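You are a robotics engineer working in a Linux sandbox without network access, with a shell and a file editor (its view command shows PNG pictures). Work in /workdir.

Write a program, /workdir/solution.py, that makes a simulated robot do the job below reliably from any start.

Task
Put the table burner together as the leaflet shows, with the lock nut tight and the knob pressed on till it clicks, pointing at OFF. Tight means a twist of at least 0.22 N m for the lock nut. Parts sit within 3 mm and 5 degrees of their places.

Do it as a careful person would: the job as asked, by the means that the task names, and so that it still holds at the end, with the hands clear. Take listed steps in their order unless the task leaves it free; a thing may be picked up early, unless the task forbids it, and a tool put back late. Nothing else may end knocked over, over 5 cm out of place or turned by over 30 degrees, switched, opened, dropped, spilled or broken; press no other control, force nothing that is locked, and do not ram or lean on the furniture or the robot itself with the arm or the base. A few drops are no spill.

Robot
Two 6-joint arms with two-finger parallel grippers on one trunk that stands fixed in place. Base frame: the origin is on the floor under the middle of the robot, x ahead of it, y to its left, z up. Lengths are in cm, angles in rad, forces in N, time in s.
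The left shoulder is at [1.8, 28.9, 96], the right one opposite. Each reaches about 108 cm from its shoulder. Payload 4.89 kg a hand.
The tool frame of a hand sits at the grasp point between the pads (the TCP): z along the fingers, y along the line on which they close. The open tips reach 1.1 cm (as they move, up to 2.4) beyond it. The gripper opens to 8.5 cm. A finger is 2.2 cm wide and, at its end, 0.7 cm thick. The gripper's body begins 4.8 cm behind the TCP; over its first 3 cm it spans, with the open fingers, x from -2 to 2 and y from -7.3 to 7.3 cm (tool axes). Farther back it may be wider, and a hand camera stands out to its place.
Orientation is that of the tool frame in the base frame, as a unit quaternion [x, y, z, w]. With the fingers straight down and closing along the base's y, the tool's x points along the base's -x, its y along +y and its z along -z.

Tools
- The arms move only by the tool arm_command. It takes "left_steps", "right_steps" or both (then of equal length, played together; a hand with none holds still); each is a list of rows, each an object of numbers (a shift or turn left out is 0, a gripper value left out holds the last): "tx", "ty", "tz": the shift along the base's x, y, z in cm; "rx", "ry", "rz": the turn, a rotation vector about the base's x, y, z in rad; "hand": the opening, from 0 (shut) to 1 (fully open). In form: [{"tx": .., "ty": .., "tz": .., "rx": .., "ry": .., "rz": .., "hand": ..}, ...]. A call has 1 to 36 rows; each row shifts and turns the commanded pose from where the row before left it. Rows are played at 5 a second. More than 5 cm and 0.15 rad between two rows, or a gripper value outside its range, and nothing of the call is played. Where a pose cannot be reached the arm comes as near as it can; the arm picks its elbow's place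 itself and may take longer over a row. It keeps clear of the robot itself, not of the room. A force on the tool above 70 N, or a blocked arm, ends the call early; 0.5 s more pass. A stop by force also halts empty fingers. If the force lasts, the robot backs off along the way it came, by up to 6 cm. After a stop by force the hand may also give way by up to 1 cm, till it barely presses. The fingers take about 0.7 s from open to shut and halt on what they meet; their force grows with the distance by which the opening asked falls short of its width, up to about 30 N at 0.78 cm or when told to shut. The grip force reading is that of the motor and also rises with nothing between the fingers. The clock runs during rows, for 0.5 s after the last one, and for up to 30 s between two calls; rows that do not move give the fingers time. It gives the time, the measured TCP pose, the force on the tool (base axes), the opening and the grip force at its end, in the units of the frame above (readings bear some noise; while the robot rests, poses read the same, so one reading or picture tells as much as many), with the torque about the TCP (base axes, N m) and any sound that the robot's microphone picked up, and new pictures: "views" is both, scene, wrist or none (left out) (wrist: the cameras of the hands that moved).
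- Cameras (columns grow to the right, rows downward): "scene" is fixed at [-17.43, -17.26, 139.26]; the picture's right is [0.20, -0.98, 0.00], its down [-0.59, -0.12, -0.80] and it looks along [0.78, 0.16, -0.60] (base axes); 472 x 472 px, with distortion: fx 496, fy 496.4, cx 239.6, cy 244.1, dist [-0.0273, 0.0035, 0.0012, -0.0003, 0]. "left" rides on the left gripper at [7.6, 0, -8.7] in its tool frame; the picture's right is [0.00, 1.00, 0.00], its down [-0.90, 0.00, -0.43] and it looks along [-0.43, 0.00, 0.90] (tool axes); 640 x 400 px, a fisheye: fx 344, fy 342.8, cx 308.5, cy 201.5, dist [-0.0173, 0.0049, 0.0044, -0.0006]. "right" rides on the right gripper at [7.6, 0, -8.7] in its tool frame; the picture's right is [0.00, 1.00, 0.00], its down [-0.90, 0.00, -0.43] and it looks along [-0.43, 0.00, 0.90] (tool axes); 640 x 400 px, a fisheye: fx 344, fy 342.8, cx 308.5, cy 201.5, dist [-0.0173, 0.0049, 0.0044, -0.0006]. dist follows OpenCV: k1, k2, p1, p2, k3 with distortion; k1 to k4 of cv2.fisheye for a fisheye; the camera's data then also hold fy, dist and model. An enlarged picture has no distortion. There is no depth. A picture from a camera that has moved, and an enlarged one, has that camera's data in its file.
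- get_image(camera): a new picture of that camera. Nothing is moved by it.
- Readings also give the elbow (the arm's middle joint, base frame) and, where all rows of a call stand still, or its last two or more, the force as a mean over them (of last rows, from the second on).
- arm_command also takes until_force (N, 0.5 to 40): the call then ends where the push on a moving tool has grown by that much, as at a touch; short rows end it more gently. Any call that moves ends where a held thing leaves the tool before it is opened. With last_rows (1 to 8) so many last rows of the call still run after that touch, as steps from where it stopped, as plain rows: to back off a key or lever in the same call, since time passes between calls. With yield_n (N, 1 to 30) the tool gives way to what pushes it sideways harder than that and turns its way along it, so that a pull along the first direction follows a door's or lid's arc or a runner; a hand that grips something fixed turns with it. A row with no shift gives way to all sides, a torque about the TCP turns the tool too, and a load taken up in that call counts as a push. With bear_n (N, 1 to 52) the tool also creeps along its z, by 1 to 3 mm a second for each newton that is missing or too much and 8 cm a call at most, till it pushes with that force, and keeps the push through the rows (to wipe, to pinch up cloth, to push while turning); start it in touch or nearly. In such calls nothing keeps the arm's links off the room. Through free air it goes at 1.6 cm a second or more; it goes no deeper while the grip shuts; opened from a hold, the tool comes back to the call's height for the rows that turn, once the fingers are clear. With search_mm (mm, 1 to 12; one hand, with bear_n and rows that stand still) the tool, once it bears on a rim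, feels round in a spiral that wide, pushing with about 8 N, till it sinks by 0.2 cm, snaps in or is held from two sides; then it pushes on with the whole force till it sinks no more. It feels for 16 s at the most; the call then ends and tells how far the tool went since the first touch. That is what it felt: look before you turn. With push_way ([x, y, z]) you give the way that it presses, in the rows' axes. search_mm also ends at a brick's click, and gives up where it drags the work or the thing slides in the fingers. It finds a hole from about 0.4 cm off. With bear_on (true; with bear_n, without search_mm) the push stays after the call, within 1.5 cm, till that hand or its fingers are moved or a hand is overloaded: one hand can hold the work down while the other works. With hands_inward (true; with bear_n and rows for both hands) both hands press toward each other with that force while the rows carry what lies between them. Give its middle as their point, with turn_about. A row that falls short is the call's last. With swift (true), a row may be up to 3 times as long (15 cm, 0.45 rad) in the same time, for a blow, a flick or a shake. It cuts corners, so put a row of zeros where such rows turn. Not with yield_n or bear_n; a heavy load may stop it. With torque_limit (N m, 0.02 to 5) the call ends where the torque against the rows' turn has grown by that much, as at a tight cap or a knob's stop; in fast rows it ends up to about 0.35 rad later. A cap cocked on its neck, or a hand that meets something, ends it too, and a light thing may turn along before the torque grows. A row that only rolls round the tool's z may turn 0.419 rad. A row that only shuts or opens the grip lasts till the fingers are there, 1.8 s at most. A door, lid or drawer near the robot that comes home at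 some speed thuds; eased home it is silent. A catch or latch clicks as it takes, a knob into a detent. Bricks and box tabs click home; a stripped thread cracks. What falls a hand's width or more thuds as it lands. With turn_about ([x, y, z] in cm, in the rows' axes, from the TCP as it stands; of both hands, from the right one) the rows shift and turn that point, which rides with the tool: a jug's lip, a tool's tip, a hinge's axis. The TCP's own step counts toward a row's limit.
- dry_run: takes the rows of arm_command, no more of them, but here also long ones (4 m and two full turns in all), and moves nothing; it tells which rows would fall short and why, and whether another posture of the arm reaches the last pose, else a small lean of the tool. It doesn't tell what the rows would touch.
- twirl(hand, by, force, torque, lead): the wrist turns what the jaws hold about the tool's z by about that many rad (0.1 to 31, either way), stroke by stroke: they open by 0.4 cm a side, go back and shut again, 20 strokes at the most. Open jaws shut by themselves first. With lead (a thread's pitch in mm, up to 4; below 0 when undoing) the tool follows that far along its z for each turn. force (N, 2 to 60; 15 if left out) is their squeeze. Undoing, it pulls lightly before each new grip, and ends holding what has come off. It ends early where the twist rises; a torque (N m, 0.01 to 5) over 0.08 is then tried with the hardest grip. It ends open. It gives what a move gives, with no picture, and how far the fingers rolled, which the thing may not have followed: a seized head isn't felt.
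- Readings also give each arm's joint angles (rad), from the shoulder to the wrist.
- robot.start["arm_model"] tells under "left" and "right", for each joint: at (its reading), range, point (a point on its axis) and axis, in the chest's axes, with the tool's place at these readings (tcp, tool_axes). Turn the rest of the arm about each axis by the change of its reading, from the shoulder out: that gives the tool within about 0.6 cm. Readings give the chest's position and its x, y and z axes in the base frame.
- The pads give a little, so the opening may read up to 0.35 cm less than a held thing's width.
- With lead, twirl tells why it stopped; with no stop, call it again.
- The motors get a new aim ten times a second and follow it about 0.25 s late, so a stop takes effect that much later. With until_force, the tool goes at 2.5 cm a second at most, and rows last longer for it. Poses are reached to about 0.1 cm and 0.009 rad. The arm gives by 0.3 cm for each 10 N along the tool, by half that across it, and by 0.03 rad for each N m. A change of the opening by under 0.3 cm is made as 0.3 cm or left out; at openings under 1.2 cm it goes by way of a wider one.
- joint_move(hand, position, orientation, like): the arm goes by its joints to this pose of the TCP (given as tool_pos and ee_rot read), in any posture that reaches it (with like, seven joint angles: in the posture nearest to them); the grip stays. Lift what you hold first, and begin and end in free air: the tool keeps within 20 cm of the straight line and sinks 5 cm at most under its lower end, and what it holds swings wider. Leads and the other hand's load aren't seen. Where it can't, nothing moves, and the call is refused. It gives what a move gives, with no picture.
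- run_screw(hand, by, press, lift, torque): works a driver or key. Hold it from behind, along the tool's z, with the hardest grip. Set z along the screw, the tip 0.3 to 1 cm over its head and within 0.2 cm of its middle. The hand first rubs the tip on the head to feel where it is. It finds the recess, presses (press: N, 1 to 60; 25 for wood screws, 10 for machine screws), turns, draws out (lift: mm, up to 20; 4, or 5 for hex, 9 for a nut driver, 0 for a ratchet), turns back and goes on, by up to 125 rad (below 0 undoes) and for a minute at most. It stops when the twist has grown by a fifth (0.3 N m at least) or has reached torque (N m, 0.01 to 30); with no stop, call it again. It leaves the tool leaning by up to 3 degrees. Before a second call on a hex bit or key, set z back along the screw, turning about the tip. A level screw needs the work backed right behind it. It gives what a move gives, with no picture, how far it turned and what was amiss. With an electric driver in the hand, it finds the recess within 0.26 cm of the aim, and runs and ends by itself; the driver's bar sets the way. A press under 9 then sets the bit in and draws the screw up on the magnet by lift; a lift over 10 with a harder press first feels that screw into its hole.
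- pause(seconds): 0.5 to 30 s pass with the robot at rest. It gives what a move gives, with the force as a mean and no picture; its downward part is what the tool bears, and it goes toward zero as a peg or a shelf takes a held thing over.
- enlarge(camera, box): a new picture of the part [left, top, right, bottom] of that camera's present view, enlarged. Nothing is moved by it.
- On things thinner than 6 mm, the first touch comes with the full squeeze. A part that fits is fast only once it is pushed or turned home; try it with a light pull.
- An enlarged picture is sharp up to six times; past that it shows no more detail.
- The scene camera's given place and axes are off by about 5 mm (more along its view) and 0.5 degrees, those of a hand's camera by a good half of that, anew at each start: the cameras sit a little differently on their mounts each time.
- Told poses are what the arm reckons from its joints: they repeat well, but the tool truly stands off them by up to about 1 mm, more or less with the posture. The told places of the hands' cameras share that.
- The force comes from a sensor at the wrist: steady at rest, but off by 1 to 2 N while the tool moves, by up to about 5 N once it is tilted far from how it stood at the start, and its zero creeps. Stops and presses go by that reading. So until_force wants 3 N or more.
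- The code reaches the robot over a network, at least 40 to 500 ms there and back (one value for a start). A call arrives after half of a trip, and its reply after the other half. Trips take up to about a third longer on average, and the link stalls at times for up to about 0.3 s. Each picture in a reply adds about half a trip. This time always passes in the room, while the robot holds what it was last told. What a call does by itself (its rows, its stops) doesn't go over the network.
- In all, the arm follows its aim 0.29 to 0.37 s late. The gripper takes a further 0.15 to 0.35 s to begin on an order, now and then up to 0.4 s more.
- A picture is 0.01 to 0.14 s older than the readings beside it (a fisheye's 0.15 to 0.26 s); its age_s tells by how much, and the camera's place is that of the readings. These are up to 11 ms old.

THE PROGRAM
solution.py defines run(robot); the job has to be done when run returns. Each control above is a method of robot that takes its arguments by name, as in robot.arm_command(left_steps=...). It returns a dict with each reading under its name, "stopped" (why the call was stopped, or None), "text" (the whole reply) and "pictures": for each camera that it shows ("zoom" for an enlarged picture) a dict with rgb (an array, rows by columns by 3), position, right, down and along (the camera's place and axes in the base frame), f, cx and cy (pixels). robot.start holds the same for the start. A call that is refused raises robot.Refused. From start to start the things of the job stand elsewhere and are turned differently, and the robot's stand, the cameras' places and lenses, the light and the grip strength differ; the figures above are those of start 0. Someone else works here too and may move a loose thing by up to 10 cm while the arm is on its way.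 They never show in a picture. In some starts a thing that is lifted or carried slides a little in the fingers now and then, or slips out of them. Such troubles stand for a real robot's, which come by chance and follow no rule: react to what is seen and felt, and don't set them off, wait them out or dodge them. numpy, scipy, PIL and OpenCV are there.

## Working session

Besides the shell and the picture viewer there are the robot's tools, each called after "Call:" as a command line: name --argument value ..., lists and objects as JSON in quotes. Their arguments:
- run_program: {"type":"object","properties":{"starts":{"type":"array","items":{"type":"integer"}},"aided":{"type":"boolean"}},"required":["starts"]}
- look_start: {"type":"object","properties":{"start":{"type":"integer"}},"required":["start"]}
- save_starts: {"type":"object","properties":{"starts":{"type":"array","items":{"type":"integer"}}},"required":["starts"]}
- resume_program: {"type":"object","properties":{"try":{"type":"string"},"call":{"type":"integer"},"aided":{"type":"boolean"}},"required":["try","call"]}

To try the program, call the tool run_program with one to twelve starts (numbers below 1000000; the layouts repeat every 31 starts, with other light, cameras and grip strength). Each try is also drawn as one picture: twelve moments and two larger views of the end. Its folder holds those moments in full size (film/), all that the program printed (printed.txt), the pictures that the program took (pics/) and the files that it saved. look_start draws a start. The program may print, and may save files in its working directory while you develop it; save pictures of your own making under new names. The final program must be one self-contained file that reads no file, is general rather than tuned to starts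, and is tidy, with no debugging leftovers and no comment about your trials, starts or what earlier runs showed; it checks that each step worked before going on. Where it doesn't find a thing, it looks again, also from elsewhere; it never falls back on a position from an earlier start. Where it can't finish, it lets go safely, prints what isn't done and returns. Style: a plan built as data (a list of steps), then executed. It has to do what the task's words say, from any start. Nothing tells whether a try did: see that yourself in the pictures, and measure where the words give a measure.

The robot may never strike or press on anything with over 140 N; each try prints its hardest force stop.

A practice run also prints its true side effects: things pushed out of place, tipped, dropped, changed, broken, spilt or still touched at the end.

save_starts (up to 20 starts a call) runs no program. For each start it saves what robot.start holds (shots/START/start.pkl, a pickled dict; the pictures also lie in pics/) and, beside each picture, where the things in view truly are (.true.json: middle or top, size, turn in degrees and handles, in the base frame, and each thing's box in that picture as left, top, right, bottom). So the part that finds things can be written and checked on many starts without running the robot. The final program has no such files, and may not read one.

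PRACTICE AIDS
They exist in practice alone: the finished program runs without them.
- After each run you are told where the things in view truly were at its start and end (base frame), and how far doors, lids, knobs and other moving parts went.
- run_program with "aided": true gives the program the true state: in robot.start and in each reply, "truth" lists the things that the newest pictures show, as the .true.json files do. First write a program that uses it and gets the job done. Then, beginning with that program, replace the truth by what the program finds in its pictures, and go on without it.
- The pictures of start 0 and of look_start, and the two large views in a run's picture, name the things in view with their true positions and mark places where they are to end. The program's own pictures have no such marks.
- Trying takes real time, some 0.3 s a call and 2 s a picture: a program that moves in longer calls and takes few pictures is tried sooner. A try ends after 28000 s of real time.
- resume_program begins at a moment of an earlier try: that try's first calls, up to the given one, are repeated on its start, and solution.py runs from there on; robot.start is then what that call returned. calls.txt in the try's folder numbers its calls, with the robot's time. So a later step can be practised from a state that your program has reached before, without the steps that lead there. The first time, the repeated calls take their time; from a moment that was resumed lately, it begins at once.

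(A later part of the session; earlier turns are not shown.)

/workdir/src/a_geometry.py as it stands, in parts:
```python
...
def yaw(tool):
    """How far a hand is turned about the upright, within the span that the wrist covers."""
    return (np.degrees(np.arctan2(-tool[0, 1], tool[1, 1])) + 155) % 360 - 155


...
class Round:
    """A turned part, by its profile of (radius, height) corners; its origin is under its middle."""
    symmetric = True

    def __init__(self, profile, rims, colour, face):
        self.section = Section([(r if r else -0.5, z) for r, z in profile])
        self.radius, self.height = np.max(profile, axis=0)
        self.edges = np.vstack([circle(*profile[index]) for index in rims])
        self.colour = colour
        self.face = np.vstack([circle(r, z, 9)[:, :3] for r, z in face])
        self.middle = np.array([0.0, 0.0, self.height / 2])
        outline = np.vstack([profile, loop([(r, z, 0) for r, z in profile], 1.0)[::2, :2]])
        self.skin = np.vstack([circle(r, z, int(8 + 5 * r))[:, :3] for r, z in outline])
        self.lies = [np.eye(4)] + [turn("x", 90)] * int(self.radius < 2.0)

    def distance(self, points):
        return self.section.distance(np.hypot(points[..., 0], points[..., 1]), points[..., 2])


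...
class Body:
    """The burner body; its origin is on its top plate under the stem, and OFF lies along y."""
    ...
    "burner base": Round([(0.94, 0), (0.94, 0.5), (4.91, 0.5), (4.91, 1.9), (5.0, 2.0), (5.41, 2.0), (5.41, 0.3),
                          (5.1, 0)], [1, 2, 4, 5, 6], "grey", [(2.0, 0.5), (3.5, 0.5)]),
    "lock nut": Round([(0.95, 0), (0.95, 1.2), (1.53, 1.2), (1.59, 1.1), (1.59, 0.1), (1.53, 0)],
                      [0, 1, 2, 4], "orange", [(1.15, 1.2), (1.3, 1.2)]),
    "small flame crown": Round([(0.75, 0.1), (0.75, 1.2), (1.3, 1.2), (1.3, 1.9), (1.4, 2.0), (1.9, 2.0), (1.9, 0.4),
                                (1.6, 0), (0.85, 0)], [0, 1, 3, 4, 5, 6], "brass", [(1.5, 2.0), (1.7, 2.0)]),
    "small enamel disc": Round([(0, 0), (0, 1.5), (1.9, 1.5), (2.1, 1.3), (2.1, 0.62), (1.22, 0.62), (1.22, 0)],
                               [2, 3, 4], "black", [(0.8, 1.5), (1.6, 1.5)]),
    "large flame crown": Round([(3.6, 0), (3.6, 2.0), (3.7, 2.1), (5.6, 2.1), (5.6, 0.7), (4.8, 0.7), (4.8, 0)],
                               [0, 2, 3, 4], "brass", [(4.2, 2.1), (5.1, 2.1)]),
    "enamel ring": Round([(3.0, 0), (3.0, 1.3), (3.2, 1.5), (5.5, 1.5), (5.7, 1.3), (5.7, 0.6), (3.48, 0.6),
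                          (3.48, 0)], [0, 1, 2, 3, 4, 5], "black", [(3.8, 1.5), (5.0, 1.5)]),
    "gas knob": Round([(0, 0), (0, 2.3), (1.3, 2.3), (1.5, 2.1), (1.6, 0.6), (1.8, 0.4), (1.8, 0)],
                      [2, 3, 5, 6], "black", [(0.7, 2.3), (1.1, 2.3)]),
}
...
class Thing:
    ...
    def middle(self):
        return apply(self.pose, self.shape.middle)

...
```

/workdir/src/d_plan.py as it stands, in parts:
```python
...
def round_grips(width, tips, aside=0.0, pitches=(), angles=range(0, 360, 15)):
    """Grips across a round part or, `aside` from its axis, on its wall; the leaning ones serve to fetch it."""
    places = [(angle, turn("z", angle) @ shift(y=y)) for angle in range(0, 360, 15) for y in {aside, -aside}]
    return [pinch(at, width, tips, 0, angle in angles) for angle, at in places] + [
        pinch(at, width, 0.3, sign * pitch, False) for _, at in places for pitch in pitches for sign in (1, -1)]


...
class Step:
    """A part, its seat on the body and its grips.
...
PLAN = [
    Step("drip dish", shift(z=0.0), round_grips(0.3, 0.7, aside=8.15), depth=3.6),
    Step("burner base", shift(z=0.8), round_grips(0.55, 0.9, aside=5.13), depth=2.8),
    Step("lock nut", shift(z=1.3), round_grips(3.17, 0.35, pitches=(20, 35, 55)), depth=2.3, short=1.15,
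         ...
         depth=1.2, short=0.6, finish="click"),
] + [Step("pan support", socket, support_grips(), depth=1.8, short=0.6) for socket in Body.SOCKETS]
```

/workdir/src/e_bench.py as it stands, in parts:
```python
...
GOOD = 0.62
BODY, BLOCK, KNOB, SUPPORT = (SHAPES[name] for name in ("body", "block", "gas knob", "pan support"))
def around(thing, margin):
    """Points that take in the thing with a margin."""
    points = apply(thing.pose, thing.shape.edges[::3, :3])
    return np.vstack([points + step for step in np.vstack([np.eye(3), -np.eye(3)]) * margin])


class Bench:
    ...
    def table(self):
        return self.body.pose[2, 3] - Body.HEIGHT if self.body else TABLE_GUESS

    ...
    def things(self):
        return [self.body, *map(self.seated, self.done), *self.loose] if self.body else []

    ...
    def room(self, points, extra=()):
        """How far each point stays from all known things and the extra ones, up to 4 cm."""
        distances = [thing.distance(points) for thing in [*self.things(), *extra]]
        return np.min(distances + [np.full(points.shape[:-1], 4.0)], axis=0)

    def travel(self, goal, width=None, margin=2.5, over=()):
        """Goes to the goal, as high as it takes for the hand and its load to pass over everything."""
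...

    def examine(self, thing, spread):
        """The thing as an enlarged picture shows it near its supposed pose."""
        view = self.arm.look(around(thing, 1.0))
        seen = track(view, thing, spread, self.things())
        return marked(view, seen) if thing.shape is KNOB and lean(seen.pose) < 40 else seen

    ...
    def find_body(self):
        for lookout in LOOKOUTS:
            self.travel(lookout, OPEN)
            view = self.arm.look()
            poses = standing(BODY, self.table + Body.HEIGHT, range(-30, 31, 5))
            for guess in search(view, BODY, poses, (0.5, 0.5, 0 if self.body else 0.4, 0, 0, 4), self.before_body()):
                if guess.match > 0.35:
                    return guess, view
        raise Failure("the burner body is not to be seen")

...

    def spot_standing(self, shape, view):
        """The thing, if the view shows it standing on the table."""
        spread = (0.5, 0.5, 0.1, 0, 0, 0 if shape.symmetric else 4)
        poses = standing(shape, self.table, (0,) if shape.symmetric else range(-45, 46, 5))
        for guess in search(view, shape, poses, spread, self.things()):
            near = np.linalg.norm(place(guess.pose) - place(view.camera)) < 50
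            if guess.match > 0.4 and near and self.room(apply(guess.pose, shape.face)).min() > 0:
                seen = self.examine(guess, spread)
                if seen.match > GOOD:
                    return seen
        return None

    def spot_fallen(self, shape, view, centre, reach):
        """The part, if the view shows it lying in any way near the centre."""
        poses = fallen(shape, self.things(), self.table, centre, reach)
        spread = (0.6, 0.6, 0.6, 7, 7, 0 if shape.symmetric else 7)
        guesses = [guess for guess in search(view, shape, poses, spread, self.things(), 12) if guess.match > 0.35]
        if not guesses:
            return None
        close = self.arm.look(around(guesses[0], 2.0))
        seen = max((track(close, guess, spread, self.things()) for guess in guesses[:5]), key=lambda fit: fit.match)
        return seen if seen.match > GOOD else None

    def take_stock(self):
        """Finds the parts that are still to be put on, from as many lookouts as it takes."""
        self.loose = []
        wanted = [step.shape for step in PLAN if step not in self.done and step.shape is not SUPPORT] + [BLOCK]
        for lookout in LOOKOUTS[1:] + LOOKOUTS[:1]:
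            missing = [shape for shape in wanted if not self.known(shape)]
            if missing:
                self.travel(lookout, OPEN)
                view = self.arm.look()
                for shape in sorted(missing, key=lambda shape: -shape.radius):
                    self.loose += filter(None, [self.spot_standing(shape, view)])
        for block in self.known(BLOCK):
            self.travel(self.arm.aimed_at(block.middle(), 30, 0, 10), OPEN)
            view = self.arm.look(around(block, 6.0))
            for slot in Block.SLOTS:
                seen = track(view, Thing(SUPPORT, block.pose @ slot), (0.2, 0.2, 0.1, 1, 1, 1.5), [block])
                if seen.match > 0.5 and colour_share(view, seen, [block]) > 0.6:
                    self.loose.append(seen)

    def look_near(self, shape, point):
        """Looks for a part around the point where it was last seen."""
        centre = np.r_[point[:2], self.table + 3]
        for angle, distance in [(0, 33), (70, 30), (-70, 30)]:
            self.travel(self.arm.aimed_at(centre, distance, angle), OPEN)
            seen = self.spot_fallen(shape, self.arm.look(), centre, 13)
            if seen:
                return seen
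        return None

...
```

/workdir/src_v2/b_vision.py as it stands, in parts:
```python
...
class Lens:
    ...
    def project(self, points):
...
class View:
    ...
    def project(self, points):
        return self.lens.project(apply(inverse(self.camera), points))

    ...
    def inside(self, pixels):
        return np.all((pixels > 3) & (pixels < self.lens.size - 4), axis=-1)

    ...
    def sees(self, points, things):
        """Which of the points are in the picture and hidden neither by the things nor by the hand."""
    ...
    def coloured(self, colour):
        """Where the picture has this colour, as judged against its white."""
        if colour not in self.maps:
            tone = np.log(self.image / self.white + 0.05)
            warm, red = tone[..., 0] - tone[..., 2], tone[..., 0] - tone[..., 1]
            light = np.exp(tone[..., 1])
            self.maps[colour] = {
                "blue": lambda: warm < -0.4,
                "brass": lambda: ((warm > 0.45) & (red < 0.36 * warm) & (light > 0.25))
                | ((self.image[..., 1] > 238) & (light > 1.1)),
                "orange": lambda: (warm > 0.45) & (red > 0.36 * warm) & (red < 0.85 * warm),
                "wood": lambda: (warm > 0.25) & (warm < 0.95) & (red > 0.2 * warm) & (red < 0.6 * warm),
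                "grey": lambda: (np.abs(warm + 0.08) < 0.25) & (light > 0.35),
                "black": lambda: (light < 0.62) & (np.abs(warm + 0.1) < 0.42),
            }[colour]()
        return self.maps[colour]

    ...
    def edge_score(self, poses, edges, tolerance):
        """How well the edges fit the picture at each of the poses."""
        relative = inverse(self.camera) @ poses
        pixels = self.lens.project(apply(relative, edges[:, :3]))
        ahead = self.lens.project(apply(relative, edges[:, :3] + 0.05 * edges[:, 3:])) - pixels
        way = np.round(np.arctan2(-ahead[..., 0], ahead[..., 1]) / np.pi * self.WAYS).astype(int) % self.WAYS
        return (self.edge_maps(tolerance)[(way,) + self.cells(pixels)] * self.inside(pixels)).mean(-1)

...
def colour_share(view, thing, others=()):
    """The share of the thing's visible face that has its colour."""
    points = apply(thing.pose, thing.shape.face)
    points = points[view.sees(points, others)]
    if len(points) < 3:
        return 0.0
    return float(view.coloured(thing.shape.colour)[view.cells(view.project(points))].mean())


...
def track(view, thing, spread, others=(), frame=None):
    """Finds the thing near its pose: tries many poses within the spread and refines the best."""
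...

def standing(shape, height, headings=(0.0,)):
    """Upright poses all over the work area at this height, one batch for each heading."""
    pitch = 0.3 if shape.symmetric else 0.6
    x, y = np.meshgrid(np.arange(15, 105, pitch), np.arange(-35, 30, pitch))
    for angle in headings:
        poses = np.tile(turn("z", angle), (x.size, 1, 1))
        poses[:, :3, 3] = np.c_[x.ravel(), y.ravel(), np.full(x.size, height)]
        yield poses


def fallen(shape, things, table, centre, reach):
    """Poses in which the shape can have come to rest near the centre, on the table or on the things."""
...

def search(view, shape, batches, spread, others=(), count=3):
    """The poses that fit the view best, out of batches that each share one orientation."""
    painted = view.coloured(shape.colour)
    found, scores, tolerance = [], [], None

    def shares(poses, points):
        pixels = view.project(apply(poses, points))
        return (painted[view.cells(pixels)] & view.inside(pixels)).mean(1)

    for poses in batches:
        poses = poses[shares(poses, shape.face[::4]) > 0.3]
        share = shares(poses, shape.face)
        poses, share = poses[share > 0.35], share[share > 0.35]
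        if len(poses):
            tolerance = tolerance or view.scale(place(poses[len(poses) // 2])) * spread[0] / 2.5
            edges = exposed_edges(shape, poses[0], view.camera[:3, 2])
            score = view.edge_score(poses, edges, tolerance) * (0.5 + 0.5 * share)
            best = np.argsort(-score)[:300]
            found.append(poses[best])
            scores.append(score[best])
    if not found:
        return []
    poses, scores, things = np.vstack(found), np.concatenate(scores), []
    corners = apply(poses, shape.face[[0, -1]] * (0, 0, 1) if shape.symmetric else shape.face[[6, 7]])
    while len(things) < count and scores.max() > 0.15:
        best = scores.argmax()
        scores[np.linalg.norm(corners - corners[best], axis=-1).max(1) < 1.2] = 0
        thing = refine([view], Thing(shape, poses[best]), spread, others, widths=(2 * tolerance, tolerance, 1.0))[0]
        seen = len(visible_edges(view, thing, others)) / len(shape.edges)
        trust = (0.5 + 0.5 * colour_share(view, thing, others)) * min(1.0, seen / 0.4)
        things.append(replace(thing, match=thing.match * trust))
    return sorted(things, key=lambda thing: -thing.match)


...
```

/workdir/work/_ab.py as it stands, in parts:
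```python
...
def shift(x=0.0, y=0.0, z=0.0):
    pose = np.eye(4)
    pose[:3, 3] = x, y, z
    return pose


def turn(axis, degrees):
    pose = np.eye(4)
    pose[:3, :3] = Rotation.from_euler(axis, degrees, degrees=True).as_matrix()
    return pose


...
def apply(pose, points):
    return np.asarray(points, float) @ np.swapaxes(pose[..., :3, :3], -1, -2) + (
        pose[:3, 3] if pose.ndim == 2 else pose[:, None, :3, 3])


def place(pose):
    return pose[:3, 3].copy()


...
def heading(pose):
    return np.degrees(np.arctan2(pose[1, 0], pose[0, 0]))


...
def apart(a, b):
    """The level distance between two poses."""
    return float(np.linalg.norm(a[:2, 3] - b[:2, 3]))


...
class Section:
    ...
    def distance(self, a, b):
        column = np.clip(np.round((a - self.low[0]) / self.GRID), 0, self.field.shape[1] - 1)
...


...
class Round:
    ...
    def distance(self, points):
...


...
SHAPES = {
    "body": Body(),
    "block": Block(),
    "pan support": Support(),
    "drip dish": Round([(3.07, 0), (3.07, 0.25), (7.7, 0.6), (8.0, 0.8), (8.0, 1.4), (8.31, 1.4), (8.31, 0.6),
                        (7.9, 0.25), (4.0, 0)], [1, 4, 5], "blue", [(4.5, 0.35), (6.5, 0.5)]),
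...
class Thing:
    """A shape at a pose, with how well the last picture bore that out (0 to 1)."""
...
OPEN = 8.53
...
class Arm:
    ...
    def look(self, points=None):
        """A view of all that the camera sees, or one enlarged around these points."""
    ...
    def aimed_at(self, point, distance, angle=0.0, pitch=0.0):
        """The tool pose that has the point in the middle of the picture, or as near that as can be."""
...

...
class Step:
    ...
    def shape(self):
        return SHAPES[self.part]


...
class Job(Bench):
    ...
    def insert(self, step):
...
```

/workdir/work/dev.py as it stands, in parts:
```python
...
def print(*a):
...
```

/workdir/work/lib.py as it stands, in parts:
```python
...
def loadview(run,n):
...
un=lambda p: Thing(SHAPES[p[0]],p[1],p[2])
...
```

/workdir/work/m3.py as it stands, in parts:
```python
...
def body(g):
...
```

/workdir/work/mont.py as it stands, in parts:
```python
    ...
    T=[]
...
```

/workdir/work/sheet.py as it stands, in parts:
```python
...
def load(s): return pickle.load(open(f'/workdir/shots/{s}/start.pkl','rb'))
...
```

```bash
cd /workdir && python3 - <<'E'
p='/workdir/src/b_vision.py'; s=open(p).read()
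s=s.replace('''def standing(shape, height, headings=(0.0,)):
    """Upright poses all over the work area at this height, one batch for each heading."""
    pitch = 0.3 if shape.symmetric else 0.6
    x, y = np.meshgrid(np.arange(15, 105, pitch), np.arange(-35, 30, pitch))
    for angle in headings:
        poses = np.tile(turn("z", angle), (x.size, 1, 1))
        poses[:, :3, 3] = np.c_[x.ravel(), y.ravel(), np.full(x.size, height)]
        yield poses
''','''def standing(shape, height, view, headings=(0.0,)):
    """Upright poses at this height all over the work area near the camera, one batch for each heading."""
    pitch = 0.3 if shape.symmetric else 0.6
    spots = np.stack(np.meshgrid(np.arange(15, 102, pitch), np.arange(-30, 22, pitch), height), -1).reshape(-1, 3)
    spots = spots[(np.linalg.norm(spots - place(view.camera), axis=1) < 50) & view.inside(view.project(spots))]
    for angle in headings:
        poses = np.tile(turn("z", angle), (len(spots), 1, 1))
        poses[:, :3, 3] = spots
        yield poses
''')
s=s.replace('''def search(view, shape, batches, spread, others=(), count=3):
    """The poses that fit the view best, out of batches that each share one orientation."""''','''def search(view, shape, batches, spread, others=(), count=3, least_colour=0.3):
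    """The poses that fit the view best, out of batches that each share one orientation."""''')
s=s.replace('''        poses = poses[shares(poses, shape.face[::4]) > 0.3]
        share = shares(poses, shape.face)
        poses, share = poses[share > 0.35], share[share > 0.35]
''','''        poses = poses[shares(poses, shape.face[::4]) >= least_colour]
        share = shares(poses, shape.face)
        poses, share = poses[share >= least_colour], share[share >= least_colour]
''')
s=s.replace("score = view.edge_score(poses, edges, tolerance) * (0.5 + 0.5 * share)\n            best = np.argsort(-score)[:300]","score = view.edge_score(poses, edges, tolerance) * (0.7 + 0.3 * share)\n            best = np.argsort(-score)[:2000]")
s=s.replace("trust = (0.5 + 0.5 * colour_share(view, thing, others))","trust = (0.7 + 0.3 * colour_share(view, thing, others))")
open(p,'w').write(s)
E
cd work; cat > t_stand.py <<'E'
import sys,os; sys.path.insert(0,'/workdir/work')
from lib import *
res=[]
for d in sorted(glob.glob('/workdir/runs/015_*'))[int(sys.argv[1])::2]:
    run=d.split('/')[-1]; st=pickle.load(open(d+'/dbg/state00.pkl','rb')); body=un(st['body']); k=0
    for f in sorted(glob.glob(d+'/dbg/view*.pkl')):
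        n=int(f[-7:-4]); D=pickle.load(open(f,'rb'))
        if n<15 or D['width']<8.3 or D['picture'].get('model')!='fisheye' or D['tool'][2,3]<100: continue
        k+=1
        if k>9: break
        v=loadview(run,n)
        for t in v.truth:
            name=t['name']
            if name not in SHAPES or not SHAPES[name].symmetric or abs(t['foot_top_z'][0]-74)>.15 or t['tilt']>1: continue
            sh=SHAPES[name]; th=Thing(sh,shift(*t['centre'][:2],74))
            if np.linalg.norm(place(th.pose)-place(v.camera))>49 or v.sees(apply(th.pose,sh.face),[body]).mean()<.95: continue
            t0=time.time(); g=search(v,sh,standing(sh,74,v),(0.5,0.5,0.1,0,0,0),[body],8,0.0)
            g=[x for x in g if body.distance(apply(x.pose,sh.face)).min()>0]
            r=[i for i,x in enumerate(g) if apart(x.pose,th.pose)<.7]
            res.append((name,r[0] if r else -1,g[r[0]].match if r else 0))
            if not r or r[0]>0 or g[r[0]].match<.6: print(run,n,name,t['centre'],r[:1],[(place(x.pose)[:2].round(0).tolist(),round(x.match,2)) for x in g[:4]],'%.1fs'%(time.time()-t0),flush=True)
for nme in set(r[0] for r in res): print(nme,len([r for r in res if r[0]==nme]),np.percentile([r[2] for r in res if r[0]==nme],[0,10,50]))
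E
export OMP_NUM_THREADS=1; (python3 t_stand.py 0 > o0.txt & python3 t_stand.py 1 > o1.txt; wait); cat o0.txt o1.txt
```

```text
015_start10 22 small flame crown [73.1, -17.8, 75.0] [2] [([100.0, -5.0], 0.72), ([100.0, -5.0], 0.72), ([73.0, -18.0], 0.72), ([100.0, -5.0], 0.71)] 1.0s
015_start12 23 small flame crown [73.5, -20.2, 75.0] [0] [([73.0, -20.0], 0.52), ([60.0, 20.0], 0.51), ([61.0, 21.0], 0.51), ([72.0, 20.0], 0.5)] 0.7s
015_start12 47 small flame crown [73.5, -20.2, 75.0] [1] [([99.0, -5.0], 0.58), ([73.0, -20.0], 0.52), ([72.0, 20.0], 0.51), ([60.0, 20.0], 0.51)] 0.8s
015_start14 22 small flame crown [75.0, -21.2, 75.0] [3] [([100.0, -5.0], 0.75), ([100.0, -5.0], 0.73), ([99.0, -5.0], 0.68), ([75.0, -21.0], 0.64)] 0.8s
015_start16 22 small flame crown [73.5, -23.2, 75.0] [4] [([100.0, -2.0], 0.68), ([100.0, -7.0], 0.63), ([100.0, -7.0], 0.62), ([100.0, -4.0], 0.61)] 0.8s
small enamel disc 8 [0.73 0.74 0.86]
gas knob 11 [0.82 0.82 0.84]
burner base 8 [0.84 0.87 0.89]
large flame crown 8 [0.85 0.86 0.89]
lock nut 8 [0.85 0.91 0.94]
small flame crown 11 [0.52 0.52 0.73]
enamel ring 11 [0.78 0.79 0.84]
drip dish 7 [0.7  0.7  0.72]
015_start11 22 small flame crown [72.9, -20.8, 75.0] [1] [([100.0, -5.0], 0.68), ([73.0, -21.0], 0.59), ([72.0, -20.0], 0.59), ([75.0, 19.0], 0.53)] 1.0s
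015_start13 43 small flame crown [72.4, -21.9, 75.0] [1] [([100.0, -5.0], 0.68), ([72.0, -21.0], 0.63), ([72.0, -22.0], 0.62), ([73.0, 20.0], 0.53)] 0.7s
015_start15 80 small flame crown [74.7, -19.9, 75.0] [] [([100.0, -5.0], 0.75), ([100.0, -5.0], 0.72), ([74.0, -19.0], 0.56), ([73.0, 18.0], 0.51)] 1.3s
015_start15 89 lock nut [33.5, -16.1, 74.6] [0] [([34.0, -16.0], 0.58), ([41.0, -21.0], 0.44), ([19.0, -19.0], 0.33), ([18.0, 2.0], 0.26)] 0.6s
015_start17 22 small flame crown [73.7, -22.0, 75.0] [2] [([100.0, -5.0], 0.69), ([100.0, -5.0], 0.68), ([73.0, -21.0], 0.6), ([74.0, -22.0], 0.59)] 0.8s
015_start17 188 gas knob [33.3, -18.9, 75.1] [0] [([33.0, -19.0], 0.6), ([19.0, -19.0], 0.44)] 0.7s
small enamel disc 12 [0.81 0.82 0.86]
drip dish 7 [0.71 0.71 0.73]
lock nut 9 [0.58 0.63 0.94]
small flame crown 11 [0.   0.59 0.73]
large flame crown 10 [0.84 0.86 0.88]
burner base 7 [0.87 0.87 0.88]
enamel ring 13 [0.77 0.79 0.85]
gas knob 15 [0.6  0.65 0.84]
```

```bash
cd /workdir && cat > work/stat.py <<'E'
import glob,re,collections,numpy as np,sys
T=collections.defaultdict(list);F=collections.defaultdict(list)
for d in sorted(glob.glob(f'/workdir/runs/{sys.argv[1]}_*')):
    for l in open(d+'/log.txt'):
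        m=re.match(r'\[(\d+) \d+s\] track (.*?) at \[(.*?)\] lean (\S+) head (\S+) change .* match (\S+) colour (\S+) \S+ ?(.*)',l)
        if not m or m[2]=='body': continue
        p=np.array(m[3].split(),float); lean=float(m[4]); k=m[2]+(' std' if abs(p[2]-74)<.4 and lean<.01 else ' free')
        ok=False
        if m[8]:
            tr=eval(m[8]); ok=np.linalg.norm(np.array(tr[1][:2])-p[:2])<(3.2 if 'support' in k else 1.6 if 'block' in k else .8)
        (T if ok else F)[k].append((float(m[6]),float(m[7]),d[-2:]+':'+m[1]))
for k in sorted(set(T)|set(F)):
    print(k,'TRUE',len(T[k]),sorted(T[k])[:4],'\n      FALSE',len(F[k]),sorted(F[k])[::-1][:5])
E
python3 work/stat.py 015
```

```text
block std TRUE 34 [(0.85, 0.8, '20:23'), (0.86, 0.8, '18:24'), (0.88, 0.87, '13:24'), (0.88, 0.87, '13:247')] 
      FALSE 20 [(0.56, 0.0, '12:40'), (0.55, 0.0, '15:76'), (0.55, 0.0, '15:17'), (0.55, 0.0, '15:106'), (0.55, 0.0, '13:203')]
burner base free TRUE 56 [(0.57, 1.0, '13:83'), (0.62, 1.0, '13:83'), (0.62, 1.0, '14:77'), (0.62, 1.0, '14:77')] 
      FALSE 3 [(0.0, 0.0, '14:77'), (0.0, 0.0, '13:83'), (0.0, 0.0, '13:83')]
burner base std TRUE 29 [(0.8, 1.0, 't9:19'), (0.81, 1.0, '10:18'), (0.82, 1.0, '13:39'), (0.82, 1.0, '19:19')] 
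      FALSE 1 [(0.06, 1.0, '14:50')]
drip dish free TRUE 52 [(0.17, 1.0, '18:37'), (0.32, 0.69, '12:63'), (0.35, 0.46, '12:66'), (0.83, 1.0, '10:40')] 
      FALSE 0 []
drip dish std TRUE 26 [(0.83, 1.0, '10:32'), (0.93, 1.0, '11:33'), (0.94, 1.0, '13:54'), (0.94, 1.0, '14:31')] 
      FALSE 2 [(0.15, 1.0, '12:34'), (0.09, 0.36, '13:32')]
enamel ring free TRUE 49 [(0.63, 1.0, '10:174'), (0.8, 1.0, '10:193'), (0.81, 0.92, '10:187'), (0.81, 1.0, '10:184')] 
      FALSE 0 []
enamel ring std TRUE 37 [(0.78, 1.0, '10:164'), (0.79, 1.0, '10:174'), (0.8, 0.87, '18:153'), (0.8, 0.94, '10:176')] 
      FALSE 0 []
gas knob free TRUE 53 [(0.0, 0.0, '17:382'), (0.82, 0.28, '10:200'), (0.82, 0.56, '10:203'), (0.82, 0.56, '10:203')] 
      FALSE 66 [(0.7, 0.0, '17:247'), (0.69, 0.06, '17:329'), (0.68, 0.0, '17:354'), (0.67, 0.17, '17:271'), (0.66, 0.33, '17:385')]
gas knob std TRUE 36 [(0.85, 0.89, '18:20'), (0.85, 0.94, '10:19'), (0.85, 0.94, 't9:21'), (0.86, 1.0, '13:204')] 
      FALSE 34 [(0.44, 0.72, '17:338'), (0.44, 0.67, '17:364'), (0.43, 0.61, '17:280'), (0.42, 0.72, '17:231'), (0.42, 0.67, '17:207')]
large flame crown free TRUE 49 [(0.61, 1.0, 't9:143'), (0.62, 1.0, 't9:143'), (0.86, 1.0, '10:155'), (0.87, 1.0, '10:152')] 
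      FALSE 1 [(0.33, 0.44, 't9:143')]
large flame crown std TRUE 35 [(0.82, 1.0, '10:25'), (0.83, 1.0, 't9:27'), (0.84, 1.0, '17:25'), (0.85, 1.0, '12:26')] 
      FALSE 0 []
lock nut free TRUE 93 [(0.64, 1.0, '12:101'), (0.66, 1.0, '19:75'), (0.67, 1.0, '17:74'), (0.67, 1.0, '17:74')] 
      FALSE 24 [(0.78, 0.38, '15:98'), (0.78, 0.22, '15:127'), (0.78, 0.17, '15:98'), (0.78, 0.0, '15:184'), (0.78, 0.0, '15:184')]
lock nut std TRUE 28 [(0.72, 1.0, '10:70'), (0.74, 1.0, '11:71'), (0.75, 1.0, '12:93'), (0.75, 1.0, '16:71')] 
      FALSE 1 [(0.01, 0.0, '15:70')]
pan support free TRUE 342 [(0.34, 0.85, '14:249'), (0.78, 1.0, '18:242'), (0.79, 1.0, '13:260'), (0.79, 1.0, '13:334')] 
      FALSE 0 []
small enamel disc free TRUE 78 [(0.73, 1.0, '18:132'), (0.74, 0.11, '18:120'), (0.75, 0.44, '17:125'), (0.75, 1.0, '16:133')] 
      FALSE 0 []
small enamel disc std TRUE 35 [(0.68, 0.67, '19:115'), (0.72, 0.89, '17:114'), (0.75, 0.78, '15:249'), (0.75, 1.0, '12:51')] 
      FALSE 1 [(0.3, 0.83, 't9:20')]
small flame crown free TRUE 50 [(0.7, 0.89, '10:104'), (0.7, 0.94, '10:104'), (0.91, 1.0, '10:123'), (0.92, 0.94, 't9:102')] 
      FALSE 64 [(0.84, 0.0, '13:294'), (0.84, 0.0, '13:229'), (0.84, 0.0, '13:184'), (0.83, 0.0, '13:184'), (0.82, 0.0, '13:294')]
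small flame crown std TRUE 32 [(0.89, 1.0, 't9:97'), (0.9, 1.0, '10:28'), (0.92, 1.0, '20:95'), (0.93, 0.67, '15:85')] 
      FALSE 1 [(0.31, 0.78, '10:27')]
```

```bash
cd /workdir && python3 work/mont.py 3 450 runs/015_start13/dbg/184_* runs/015_start13/dbg/229_* runs/015_start15/dbg/098_* runs/015_start17/dbg/247_* runs/015_start15/dbg/184_* runs/015_start13/dbg/187_*; grep -h "^\[18[3-9] " runs/015_start13/log.txt | cut -c1-220;  grep -h "^\[\(9[7-9]\|18[4-9]\|19[0-9]\|20.\|21.\) " runs/015_start15/log.txt | grep "nut" | cut -c1-220 | head -40
```

```text
[183 607s] search small flame crown [([65.4, -9.2, 82.1], 79, 0.42), ([65.3, -8.6, 82.5], 79, 0.4), ([65.1, -12.7, 83.1], 78, 0.37), ([65.5, -5.6, 82.5], 79, 0.36), ([69.5, -10.7, 76.1], 84, 0.28)] 4.5s
[184 607s] track small flame crown at [64.33 -8.71 82.55] lean 79.2 head 87.7 change [0.43 0.59 0.04 0.07 0.   0.  ] match 0.82 colour 0.00 0.8s ('TRUE', [30.0, -15.8, 1.0], [0.0, 2.0], 70.0, 0)
[184 607s] track small flame crown at [64.28 -8.61 82.83] lean 79.2 head 87.7 change [-0.03  0.53  0.03  0.18  0.03  0.  ] match 0.83 colour 0.00 0.4s ('TRUE', [30.0, -15.8, 1.0], [0.0, 2.0], 70.0, 0)
[184 607s] track small flame crown at [ 64.1  -13.07  82.71] lean 79.2 head 87.8 change [-0.32 -0.11 -0.09  1.45 -4.17 -0.  ] match 0.80 colour 0.00 0.4s ('TRUE', [30.0, -15.8, 1.0], [0.0, 2.0], 70.0, 0)
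[184 607s] track small flame crown at [64.51 -5.52 82.34] lean 79.2 head 87.3 change [-0.   -0.    0.03  0.26 -0.1  -0.  ] match 0.84 colour 0.00 0.4s ('TRUE', [30.0, -15.8, 1.0], [0.0, 2.0], 70.0, 0)
[185 618s]     arm_command 13  [5.21] [68.59, -5.72, 88.07] F [0.3, 0.3, 1.3] M [-0.04, -0.06, 0.01] w 5.25 0.20 
[186 618s] track small flame crown at [64.82 -5.48 82.29] lean 84.8 head 87.3 change [ 0.06 -0.11  0.29  5.61  0.01  0.  ] match 0.79 colour 0.00 0.8s ('TRUE', [30.0, -15.8, 1.0], [0.0, 2.0], 70.0, 0)
[187 621s]     arm_command 3   [68.2, -5.57, 85.46] F [0.0, 0.6, 1.9] M [-0.09, -0.14, 0.05] w 5.25 0.10 
[188 623s]     arm_command 6 {'until_force': 5.0}  [67.16, -5.56, 83.7] F [-0.1, 0.3, 0.8] M [-0.03, -0.07, 0.01] w 5.25 0.10 
[189 625s]     arm_command 2  [0.0] [67.17, -5.56, 83.71] F [-0.1, 0.3, 1.5] M [-0.04, -0.13, 0.01] w 0.00 36.10 
[97 211s] search lock nut [([45.7, -7.9, 81.5], 91, 0.62), ([45.4, -3.3, 81.5], 91, 0.61), ([45.6, -6.8, 81.5], 91, 0.61), ([45.3, -1.8, 81.5], 91, 0.6), ([46.0, -14.5, 81.5], 91, 0.57)] 6.1s
[98 211s] track lock nut at [46.32 -7.9  81.55] lean 91.5 head 93.3 change [ 0.   -0.   -0.06 -0.18  0.26 -0.  ] match 0.77 colour 0.22 0.6s ('TRUE', [33.5, -16.1, 74.6], [74.0, 75.2], 9.0, 0)
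[98 211s] track lock nut at [46.05 -3.25 81.49] lean 91.5 head 93.3 change [-0.   -0.   -0.06 -0.11  0.14 -0.  ] match 0.78 colour 0.38 0.2s ('TRUE', [33.5, -16.1, 74.6], [74.0, 75.2], 9.0, 0)
[98 211s] track lock nut at [46.25 -6.75 81.48] lean 91.5 head 93.3 change [-0.   -0.   -0.06 -0.13  0.32  0.  ] match 0.78 colour 0.17 0.3s ('TRUE', [33.5, -16.1, 74.6], [74.0, 75.2], 9.0, 0)
[98 211s] track lock nut at [46.4  -2.09 81.52] lean 92.3 head 93.6 change [-0.31  0.01 -0.48 -0.91 -0.31 -0.  ] match 0.72 colour 0.00 0.2s ('TRUE', [33.5, -16.1, 74.6], [74.0, 75.2], 9.0, 0)
[98 211s] track lock nut at [ 46.64 -14.47  81.56] lean 91.3 head 93.4 change [0. 0. 0. 0. 0. 0.] match 0.00 colour 0.00 0.0s ('TRUE', [33.5, -16.1, 74.6], [74.0, 75.2], 9.0, 0)
[184 420s] track lock nut at [45.94 -1.54 81.54] lean 91.6 head 93.3 change [ 0.   -0.   -0.04 -0.14 -0.21  0.  ] match 0.78 colour 0.00 0.7s ('TRUE', [33.5, -16.1, 74.6], [74.0, 75.2], 9.0, 0)
[184 420s] track lock nut at [45.85  0.01 81.57] lean 91.6 head 93.3 change [ 0.   -0.   -0.04 -0.06  0.28  0.  ] match 0.77 colour 0.00 0.4s ('TRUE', [33.5, -16.1, 74.6], [74.0, 75.2], 9.0, 0)
[184 420s] track lock nut at [ 46.64 -14.39  81.57] lean 91.4 head 93.5 change [ 0.  0.  0. -0. -0.  0.] match 0.00 colour 0.00 0.0s ('TRUE', [33.5, -16.1, 74.6], [74.0, 75.2], 9.0, 0)
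[184 420s] track lock nut at [46.03 -3.16 81.5 ] lean 91.6 head 93.3 change [-0.   -0.   -0.05 -0.1  -0.04  0.  ] match 0.78 colour 0.00 0.4s ('TRUE', [33.5, -16.1, 74.6], [74.0, 75.2], 9.0, 0)
[184 420s] track lock nut at [46.28 -8.32 81.57] lean 91.4 head 93.8 change [-0. -0.  0. -0.  0.  0.] match 0.00 colour 0.00 0.0s ('TRUE', [33.5, -16.1, 74.6], [74.0, 75.2], 9.0, 0)
[186 432s] track lock nut at [45.44 -1.94 81.21] lean 90.7 head 93.1 change [-0.37  0.31  0.52  0.9   0.16 -0.  ] match 0.18 colour 0.06 0.7s ('TRUE', [33.5, -16.1, 74.6], [74.0, 75.2], 9.0, 0)
[192 443s] search lock nut [([33.4, -16.1, 74.5], 0, 0.46), ([76.2, -20.3, 74.5], 0, 0.38), ([63.3, 19.9, 74.6], 0, 0.0)] 0.2s
[193 443s] track lock nut at [ 33.5  -16.09  73.88] lean 0.0 head 0.0 change [ 0.1   0.05 -0.07  0.    0.    0.  ] match 0.87 colour 0.94 0.4s ('TRUE', [33.5, -16.1, 74.6], [74.0, 75.2], 9.0, 0)
[204 472s] track lock nut at [ 33.59 -16.08  73.9 ] lean 0.0 head 0.0 change [0.09 0.   0.02 0.   0.   0.  ] match 0.79 colour 1.00 0.7s ('TRUE', [33.5, -16.1, 74.6], [74.0, 75.2], 9.0, 0)
[209 482s] track lock nut at [ 33.63 -16.06  76.93] lean 0.4 head -0.0 change [-0.03  0.03  0.01  0.05 -0.19 -0.01] match 0.79 colour 1.00 0.6s ('TRUE', [33.6, -16.1, 77.6], [77.0, 78.2], 10.0, 0)
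[209 482s] track lock nut at [ 33.64 -16.06  76.93] lean 0.2 head -0.0 change [-0.03  0.03  0.01 -0.17 -0.31 -0.  ] match 0.79 colour 1.00 0.3s ('TRUE', [33.6, -16.1, 77.6], [77.0, 78.2], 10.0, 0)
[212 487s] track lock nut at [56.49 -4.82 85.61] lean 0.1 head -0.0 change [-0.01  0.    0.01  0.01  0.01 -0.  ] match 0.78 colour 1.00 0.6s ('TRUE', [56.4, -4.8, 86.3], [85.7, 86.9], 10.0, 0)
[212 487s] track lock nut at [56.49 -4.82 85.61] lean 0.1 head -0.0 change [-0.01  0.    0.01 -0.02  0.01 -0.  ] match 0.78 colour 1.00 0.4s ('TRUE', [56.4, -4.8, 86.3], [85.7, 86.9], 10.0, 0)
[215 492s] track lock nut at [56.47 -4.8  84.33] lean 0.1 head -0.0 change [0.03 0.03 0.01 0.01 0.05 0.  ] match 0.78 colour 1.00 0.5s ('TRUE', [56.4, -4.8, 85.0], [84.4, 85.6], 10.0, 0)
[215 492s] track lock nut at [56.49 -4.81 84.31] lean 0.4 head -0.0 change [ 0.05  0.02 -0.01 -0.29 -0.2  -0.  ] match 0.78 colour 1.00 0.3s ('TRUE', [56.4, -4.8, 85.0], [84.4, 85.6], 10.0, 0)[ WARN:0@0.029] global loadsave.cpp:275 findDecoder imread_('runs/015_start13/dbg/187_*'): can't open/read file: check file path/integrity
Traceback (most recent call last):
  File "/workdir/work/mont.py", line 19, in <module>
    mont([cv2.imread(x) for x in f],int(sys.argv[1]),int(sys.argv[2]),names=[x.split('/')[-1][:-4] for x in f])
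    ~~~~^^^^^^^^^^^^^^^^^^^^^^^^^^^^^^^^^^^^^^^^^^^^^^^^^^^^^^^^^^^^^^^^^^^^^^^^^^^^^^^^^^^^^^^^^^^^^^^^^^^^^^^
  File "/workdir/work/mont.py", line 6, in mont
    s=size/im.shape[1]
           ^^^^^^^^
AttributeError: 'NoneType' object has no attribute 'shape'
```

View /workdir/work/a.png

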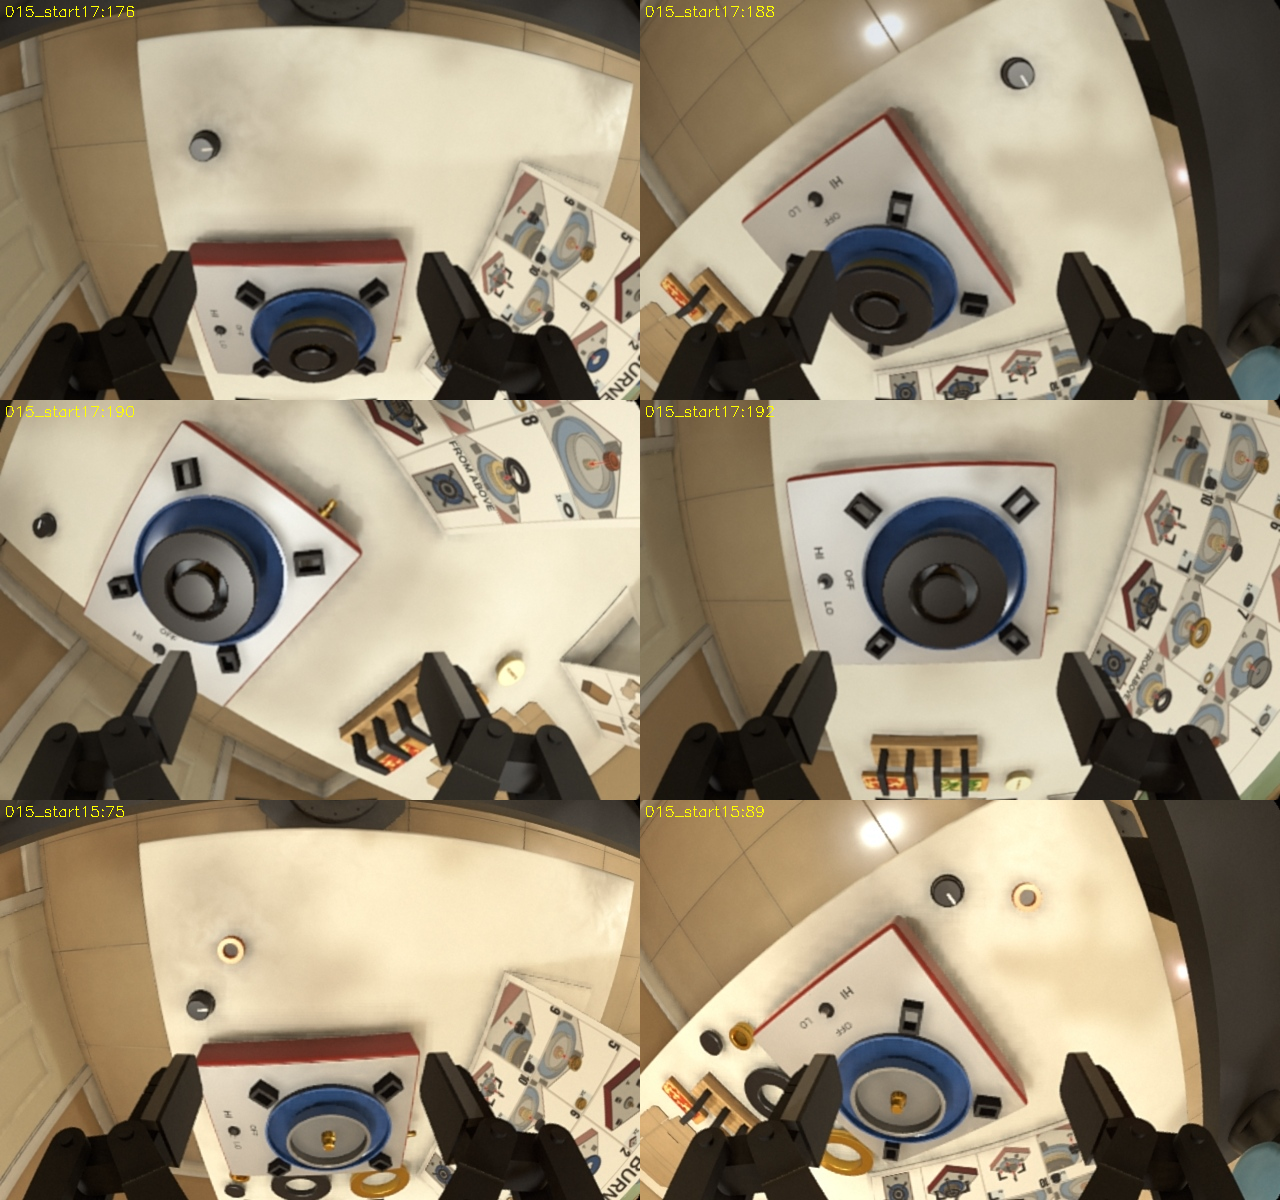

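```bash
cd /workdir && python3 - <<'E'
import re
p='/workdir/src/b_vision.py'; s=open(p).read()
s=s.replace("np.argsort(-score)[:2000]","np.argsort(-score)[:500]").replace("np.arange(15, 102, pitch)","np.arange(15, 99, pitch)")
s=s.replace("shape.face","shape.core")
s=s.replace('''"""The share of the thing's visible face that has its colour."""''','''"""The share of the thing's visible bulk that has its colour."""''')
s=s.replace('''(light < 0.62) & (np.abs(warm + 0.1) < 0.42)''','''(light < 0.68) & (np.abs(warm + 0.1) < 0.42)''')
open(p,'w').write(s)
p='/workdir/src/a_geometry.py'; s=open(p).read()
s=s.replace("self.face =","self.core =").replace("colour, face):","colour, core):").replace("for r, z in face])","for r, z in core])")
s=s.replace('''        self.core = np.array([(x, 0.0, 6.9) for x in np.linspace(0, 5.2, 7)]
                             + [''','''        self.core = np.array([(x, 0.0, 6.9) for x in np.linspace(0, 5.2, 7)]
                             + [''')
s=s.replace('''[(1.15, 1.2), (1.3, 1.2)]''','''[(1.25, 0.95), (1.3, 0.4)]''')
s=s.replace('''[(1.5, 2.0), (1.7, 2.0)]''','''[(1.6, 1.6), (1.3, 0.6)]''')
s=s.replace('''[(0.8, 1.5), (1.6, 1.5)]''','''[(0.8, 0.5), (1.7, 1.05)]''')
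s=s.replace('''[(4.2, 2.1), (5.1, 2.1)]''','''[(4.2, 0.7), (5.1, 1.6)]''')
s=s.replace('''[(3.8, 1.5), (5.0, 1.5)]''','''[(3.5, 1.0), (5.2, 1.05)]''')
s=s.replace('''[(0.7, 2.3), (1.1, 2.3)]''','''[(1.1, 1.8), (1.35, 0.5)]''')
s=s.replace('''[(2.0, 0.5), (3.5, 0.5)]''','''[(2.0, 0.3), (4.2, 0.3)]''')
s=s.replace('''    """A turned part, by its profile of (radius, height) corners; its origin is under its middle."""''','''    """A turned part, by its profile of (radius, height) corners; its origin is under its middle.

    Like every shape it has `edges` to fit, `core` points at which its colour shows, `skin` points on its surface,
    and the ways in which it `lies` on a table.
    """''')
open(p,'w').write(s)
p='/workdir/src/e_bench.py'; s=open(p).read()
s=s.replace("shape.face","shape.core")
s=s.replace("standing(BODY, self.table + Body.HEIGHT, range(-30, 31, 5))","standing(BODY, self.table + Body.HEIGHT, view, range(-30, 31, 5))")
i=s.index("    def spot_standing"); j=s.index("    def take_stock")
s=s[:i]+'''    def spot_standing(self, shape, view):
        """The thing, if the view shows it standing on the table; glare may have taken the colour from a part."""
        if shape.symmetric:
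            spread, headings, count, least_colour = (0.5, 0.5, 0.1, 0, 0, 0), [0], 8, 0.0
        else:
            spread, headings, count, least_colour = (0.5, 0.5, 0.1, 0, 0, 4), range(-45, 46, 5), 3, 0.3
        poses = standing(shape, self.table, view, headings)
        guesses = search(view, shape, poses, spread, self.things(), count, least_colour)
        free = [guess for guess in guesses if self.room(apply(guess.pose, shape.core)).min() > 0]
        for guess in [guess for guess in free if guess.match > 0.45][:4]:
            seen = self.examine(guess, spread)
            if seen.match > GOOD + 0.05:
                return seen
        return None

    def spot_fallen(self, shape, view, centre, reach):
        """The part, if the view shows it lying in any way near the centre and a look from elsewhere agrees."""
        poses = fallen(shape, self.things(), self.table, centre, reach)
        spread = np.array([0.6, 0.6, 0.6, 7, 7, 0 if shape.symmetric else 7])
        guesses = [guess for guess in search(view, shape, poses, spread, self.things(), 12) if guess.match > 0.4]
        sightings = sorted((self.examine(guess, spread, 0.4) for guess in guesses[:6]), key=lambda seen: -seen.match)
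        angle = yaw(view.hand.pose)
        for sighting in [seen for seen in sightings if seen.match > GOOD - 0.05][:2]:
            self.travel(self.vantage(sighting.middle(), 25, angle - 70 * np.sign(angle - 1)), OPEN, over=[sighting])
            seen = self.examine(sighting, spread / 2, 0.4)
            if seen.match > GOOD and seen.match + sighting.match > 2 * GOOD + 0.1:
                return seen
        return None

'''+s[j:]
s=s.replace('''    def examine(self, thing, spread):
        """The thing as an enlarged picture shows it near its supposed pose."""
        view = self.arm.look(around(thing, 1.0))
        seen = track(view, thing, spread, self.things())
''','''    def vantage(self, point, distance, angle=0.0, pitch=0.0):
        """A pose from which to look at the point, keeping the hand away from the leaflet's side."""
        pose = self.arm.aimed_at(point, distance, angle, pitch)
        return shift(y=min(0.0, self.body.pose[1, 3] + 12 - pose[1, 3])) @ pose

    def examine(self, thing, spread, least_colour=0.0):
        """The thing as an enlarged picture shows it near its supposed pose."""
        view = self.arm.look(around(thing, 1.0 + spread[0]))
        seen = track(view, thing, spread, self.things())
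        if colour_share(view, seen, self.things()) < least_colour:
            return replace(seen, match=0.0)
''')
s=s.replace('''            self.travel(self.arm.aimed_at(centre, distance, angle), OPEN)
            seen = self.spot_fallen(shape, self.arm.look(), centre, 13)
''','''            self.travel(self.vantage(centre, distance, angle), OPEN)
            view = self.arm.look()
            seen = (shape.symmetric and self.spot_standing(shape, view)) or self.spot_fallen(shape, view, centre, 13)
''')
s=s.replace("self.travel(self.arm.aimed_at(block.middle(), 30, 0, 10), OPEN)","self.travel(self.vantage(block.middle(), 30, 0, 10), OPEN)")
open(p,'w').write(s)
p='/workdir/src/d_plan.py'; s=open(p).read()
s=s.replace("round_grips(0.3, 0.7, aside=8.15)","round_grips(0.3, 0.55, aside=8.15)").replace("round_grips(0.55, 0.9, aside=5.13)","round_grips(0.55, 0.7, aside=5.13)")
s=s.replace('Step("pan support", socket, support','Step("pan support", socket @ shift(0.06), support')
open(p,'w').write(s)
E
grep -n "\.face\|self.core" src/*.py | head -30; sed -i 's/sh\.face/sh.core/g' work/t_stand.py; cd work; export OMP_NUM_THREADS=1; (python3 t_stand.py 0 > o0.txt & python3 t_stand.py 1 > o1.txt; wait); cat o0.txt o1.txt; grep -n "STEP 0" -A3 ../runs/015_start12/log.txt | cut -c1-200
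```

```text
src/a_geometry.py:170:        self.core = np.vstack([circle(r, z, 9)[:, :3] for r, z in core])
src/a_geometry.py:194:        self.core = np.array([(x, 0.0, 6.9) for x in np.linspace(0, 5.2, 7)]
src/a_geometry.py:214:        self.core = np.array([(x, y, 2.4) for x in (-1.4, 1.0, 3.4) for y in (-8.2, -4.4, 0.0, 4.4, 8.2)])
src/a_geometry.py:243:        self.core = np.vstack([apply(pose, rectangle(1.2, 0.8, self.SOCKET_TOP)) for pose in self.SOCKETS])
015_start10 22 small flame crown [73.1, -17.8, 75.0] [2] [([100.0, -5.0], 0.7), ([100.0, -5.0], 0.7), ([73.0, -18.0], 0.65), ([81.0, 22.0], 0.51)] 1.1s
015_start12 23 small flame crown [73.5, -20.2, 75.0] [4] [([60.0, 20.0], 0.51), ([61.0, 21.0], 0.51), ([72.0, 20.0], 0.5), ([61.0, 20.0], 0.48)] 1.1s
015_start12 47 small flame crown [73.5, -20.2, 75.0] [4] [([72.0, 20.0], 0.51), ([60.0, 20.0], 0.51), ([60.0, 20.0], 0.5), ([61.0, 21.0], 0.49)] 1.1s
015_start14 22 small flame crown [75.0, -21.2, 75.0] [1] [([100.0, -4.0], 0.7), ([75.0, -21.0], 0.7), ([100.0, -5.0], 0.67), ([75.0, -21.0], 0.64)] 1.0s
015_start16 22 small flame crown [73.5, -23.2, 75.0] [0] [([73.0, -23.0], 0.58), ([99.0, -3.0], 0.57), ([73.0, 21.0], 0.51), ([72.0, 20.0], 0.51)] 1.0s
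small flame crown 11 [0.48 0.49 0.71]
large flame crown 8 [0.85 0.86 0.89]
small enamel disc 8 [0.74 0.74 0.86]
burner base 8 [0.84 0.87 0.89]
drip dish 7 [0.7  0.7  0.72]
lock nut 8 [0.9  0.92 0.94]
gas knob 11 [0.84 0.84 0.85]
enamel ring 11 [0.78 0.79 0.84]
015_start11 22 small flame crown [72.9, -20.8, 75.0] [1] [([100.0, -5.0], 0.67), ([73.0, -21.0], 0.65), ([72.0, -20.0], 0.57), ([75.0, 19.0], 0.53)] 1.1s
015_start13 43 small flame crown [72.4, -21.9, 75.0] [1] [([100.0, -5.0], 0.68), ([72.0, -22.0], 0.63), ([72.0, -21.0], 0.6), ([73.0, 20.0], 0.53)] 1.0s
015_start15 23 small flame crown [74.7, -19.9, 75.0] [1] [([100.0, -5.0], 0.71), ([75.0, -20.0], 0.66), ([74.0, -19.0], 0.59), ([73.0, 18.0], 0.52)] 1.1s
015_start15 80 small flame crown [74.7, -19.9, 75.0] [] [([100.0, -5.0], 0.71), ([74.0, -19.0], 0.53), ([73.0, 18.0], 0.51), ([62.0, 21.0], 0.51)] 1.2s
015_start15 89 lock nut [33.5, -16.1, 74.6] [0] [([34.0, -16.0], 0.58), ([41.0, -21.0], 0.44), ([19.0, -19.0], 0.33), ([18.0, 2.0], 0.26)] 0.6s
015_start17 22 small flame crown [73.7, -22.0, 75.0] [1] [([100.0, -5.0], 0.7), ([74.0, -22.0], 0.67), ([73.0, -21.0], 0.55), ([71.0, 19.0], 0.51)] 0.7s
015_start19 23 small flame crown [74.1, -20.6, 75.0] [1] [([99.0, -7.0], 0.76), ([74.0, -21.0], 0.75), ([100.0, -5.0], 0.73), ([74.0, -20.0], 0.6)] 0.8s
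small flame crown 11 [0.   0.63 0.69]
lock nut 9 [0.58 0.63 0.94]
large flame crown 10 [0.84 0.86 0.89]
gas knob 15 [0.75 0.83 0.85]
burner base 7 [0.87 0.87 0.88]
small enamel disc 12 [0.81 0.82 0.86]
enamel ring 13 [0.77 0.79 0.85]
drip dish 7 [0.71 0.71 0.73]
50:[32 57s] ==== STEP 0 drip dish
51-[33 64s]     arm_command 16  [1.7] [31.37, -6.72, 81.59] F [0.0, 0.1, 0.5] M [-0.02, 0.0, 0.03] w 1.73 0.00 
52-[34 64s] track drip dish at [34.1   0.19 74.  ] lean 0.0 head 0.0 change [ 2.75 -1.24  0.01  0.    0.    0.  ] match 0.15 colour 1.00 0.8s ('TRUE', [35.5, -0.4, 74.7], [74.0, 75.4], -7.0, 0)
53-[34 64s] TROUBLE it is not where it was
```

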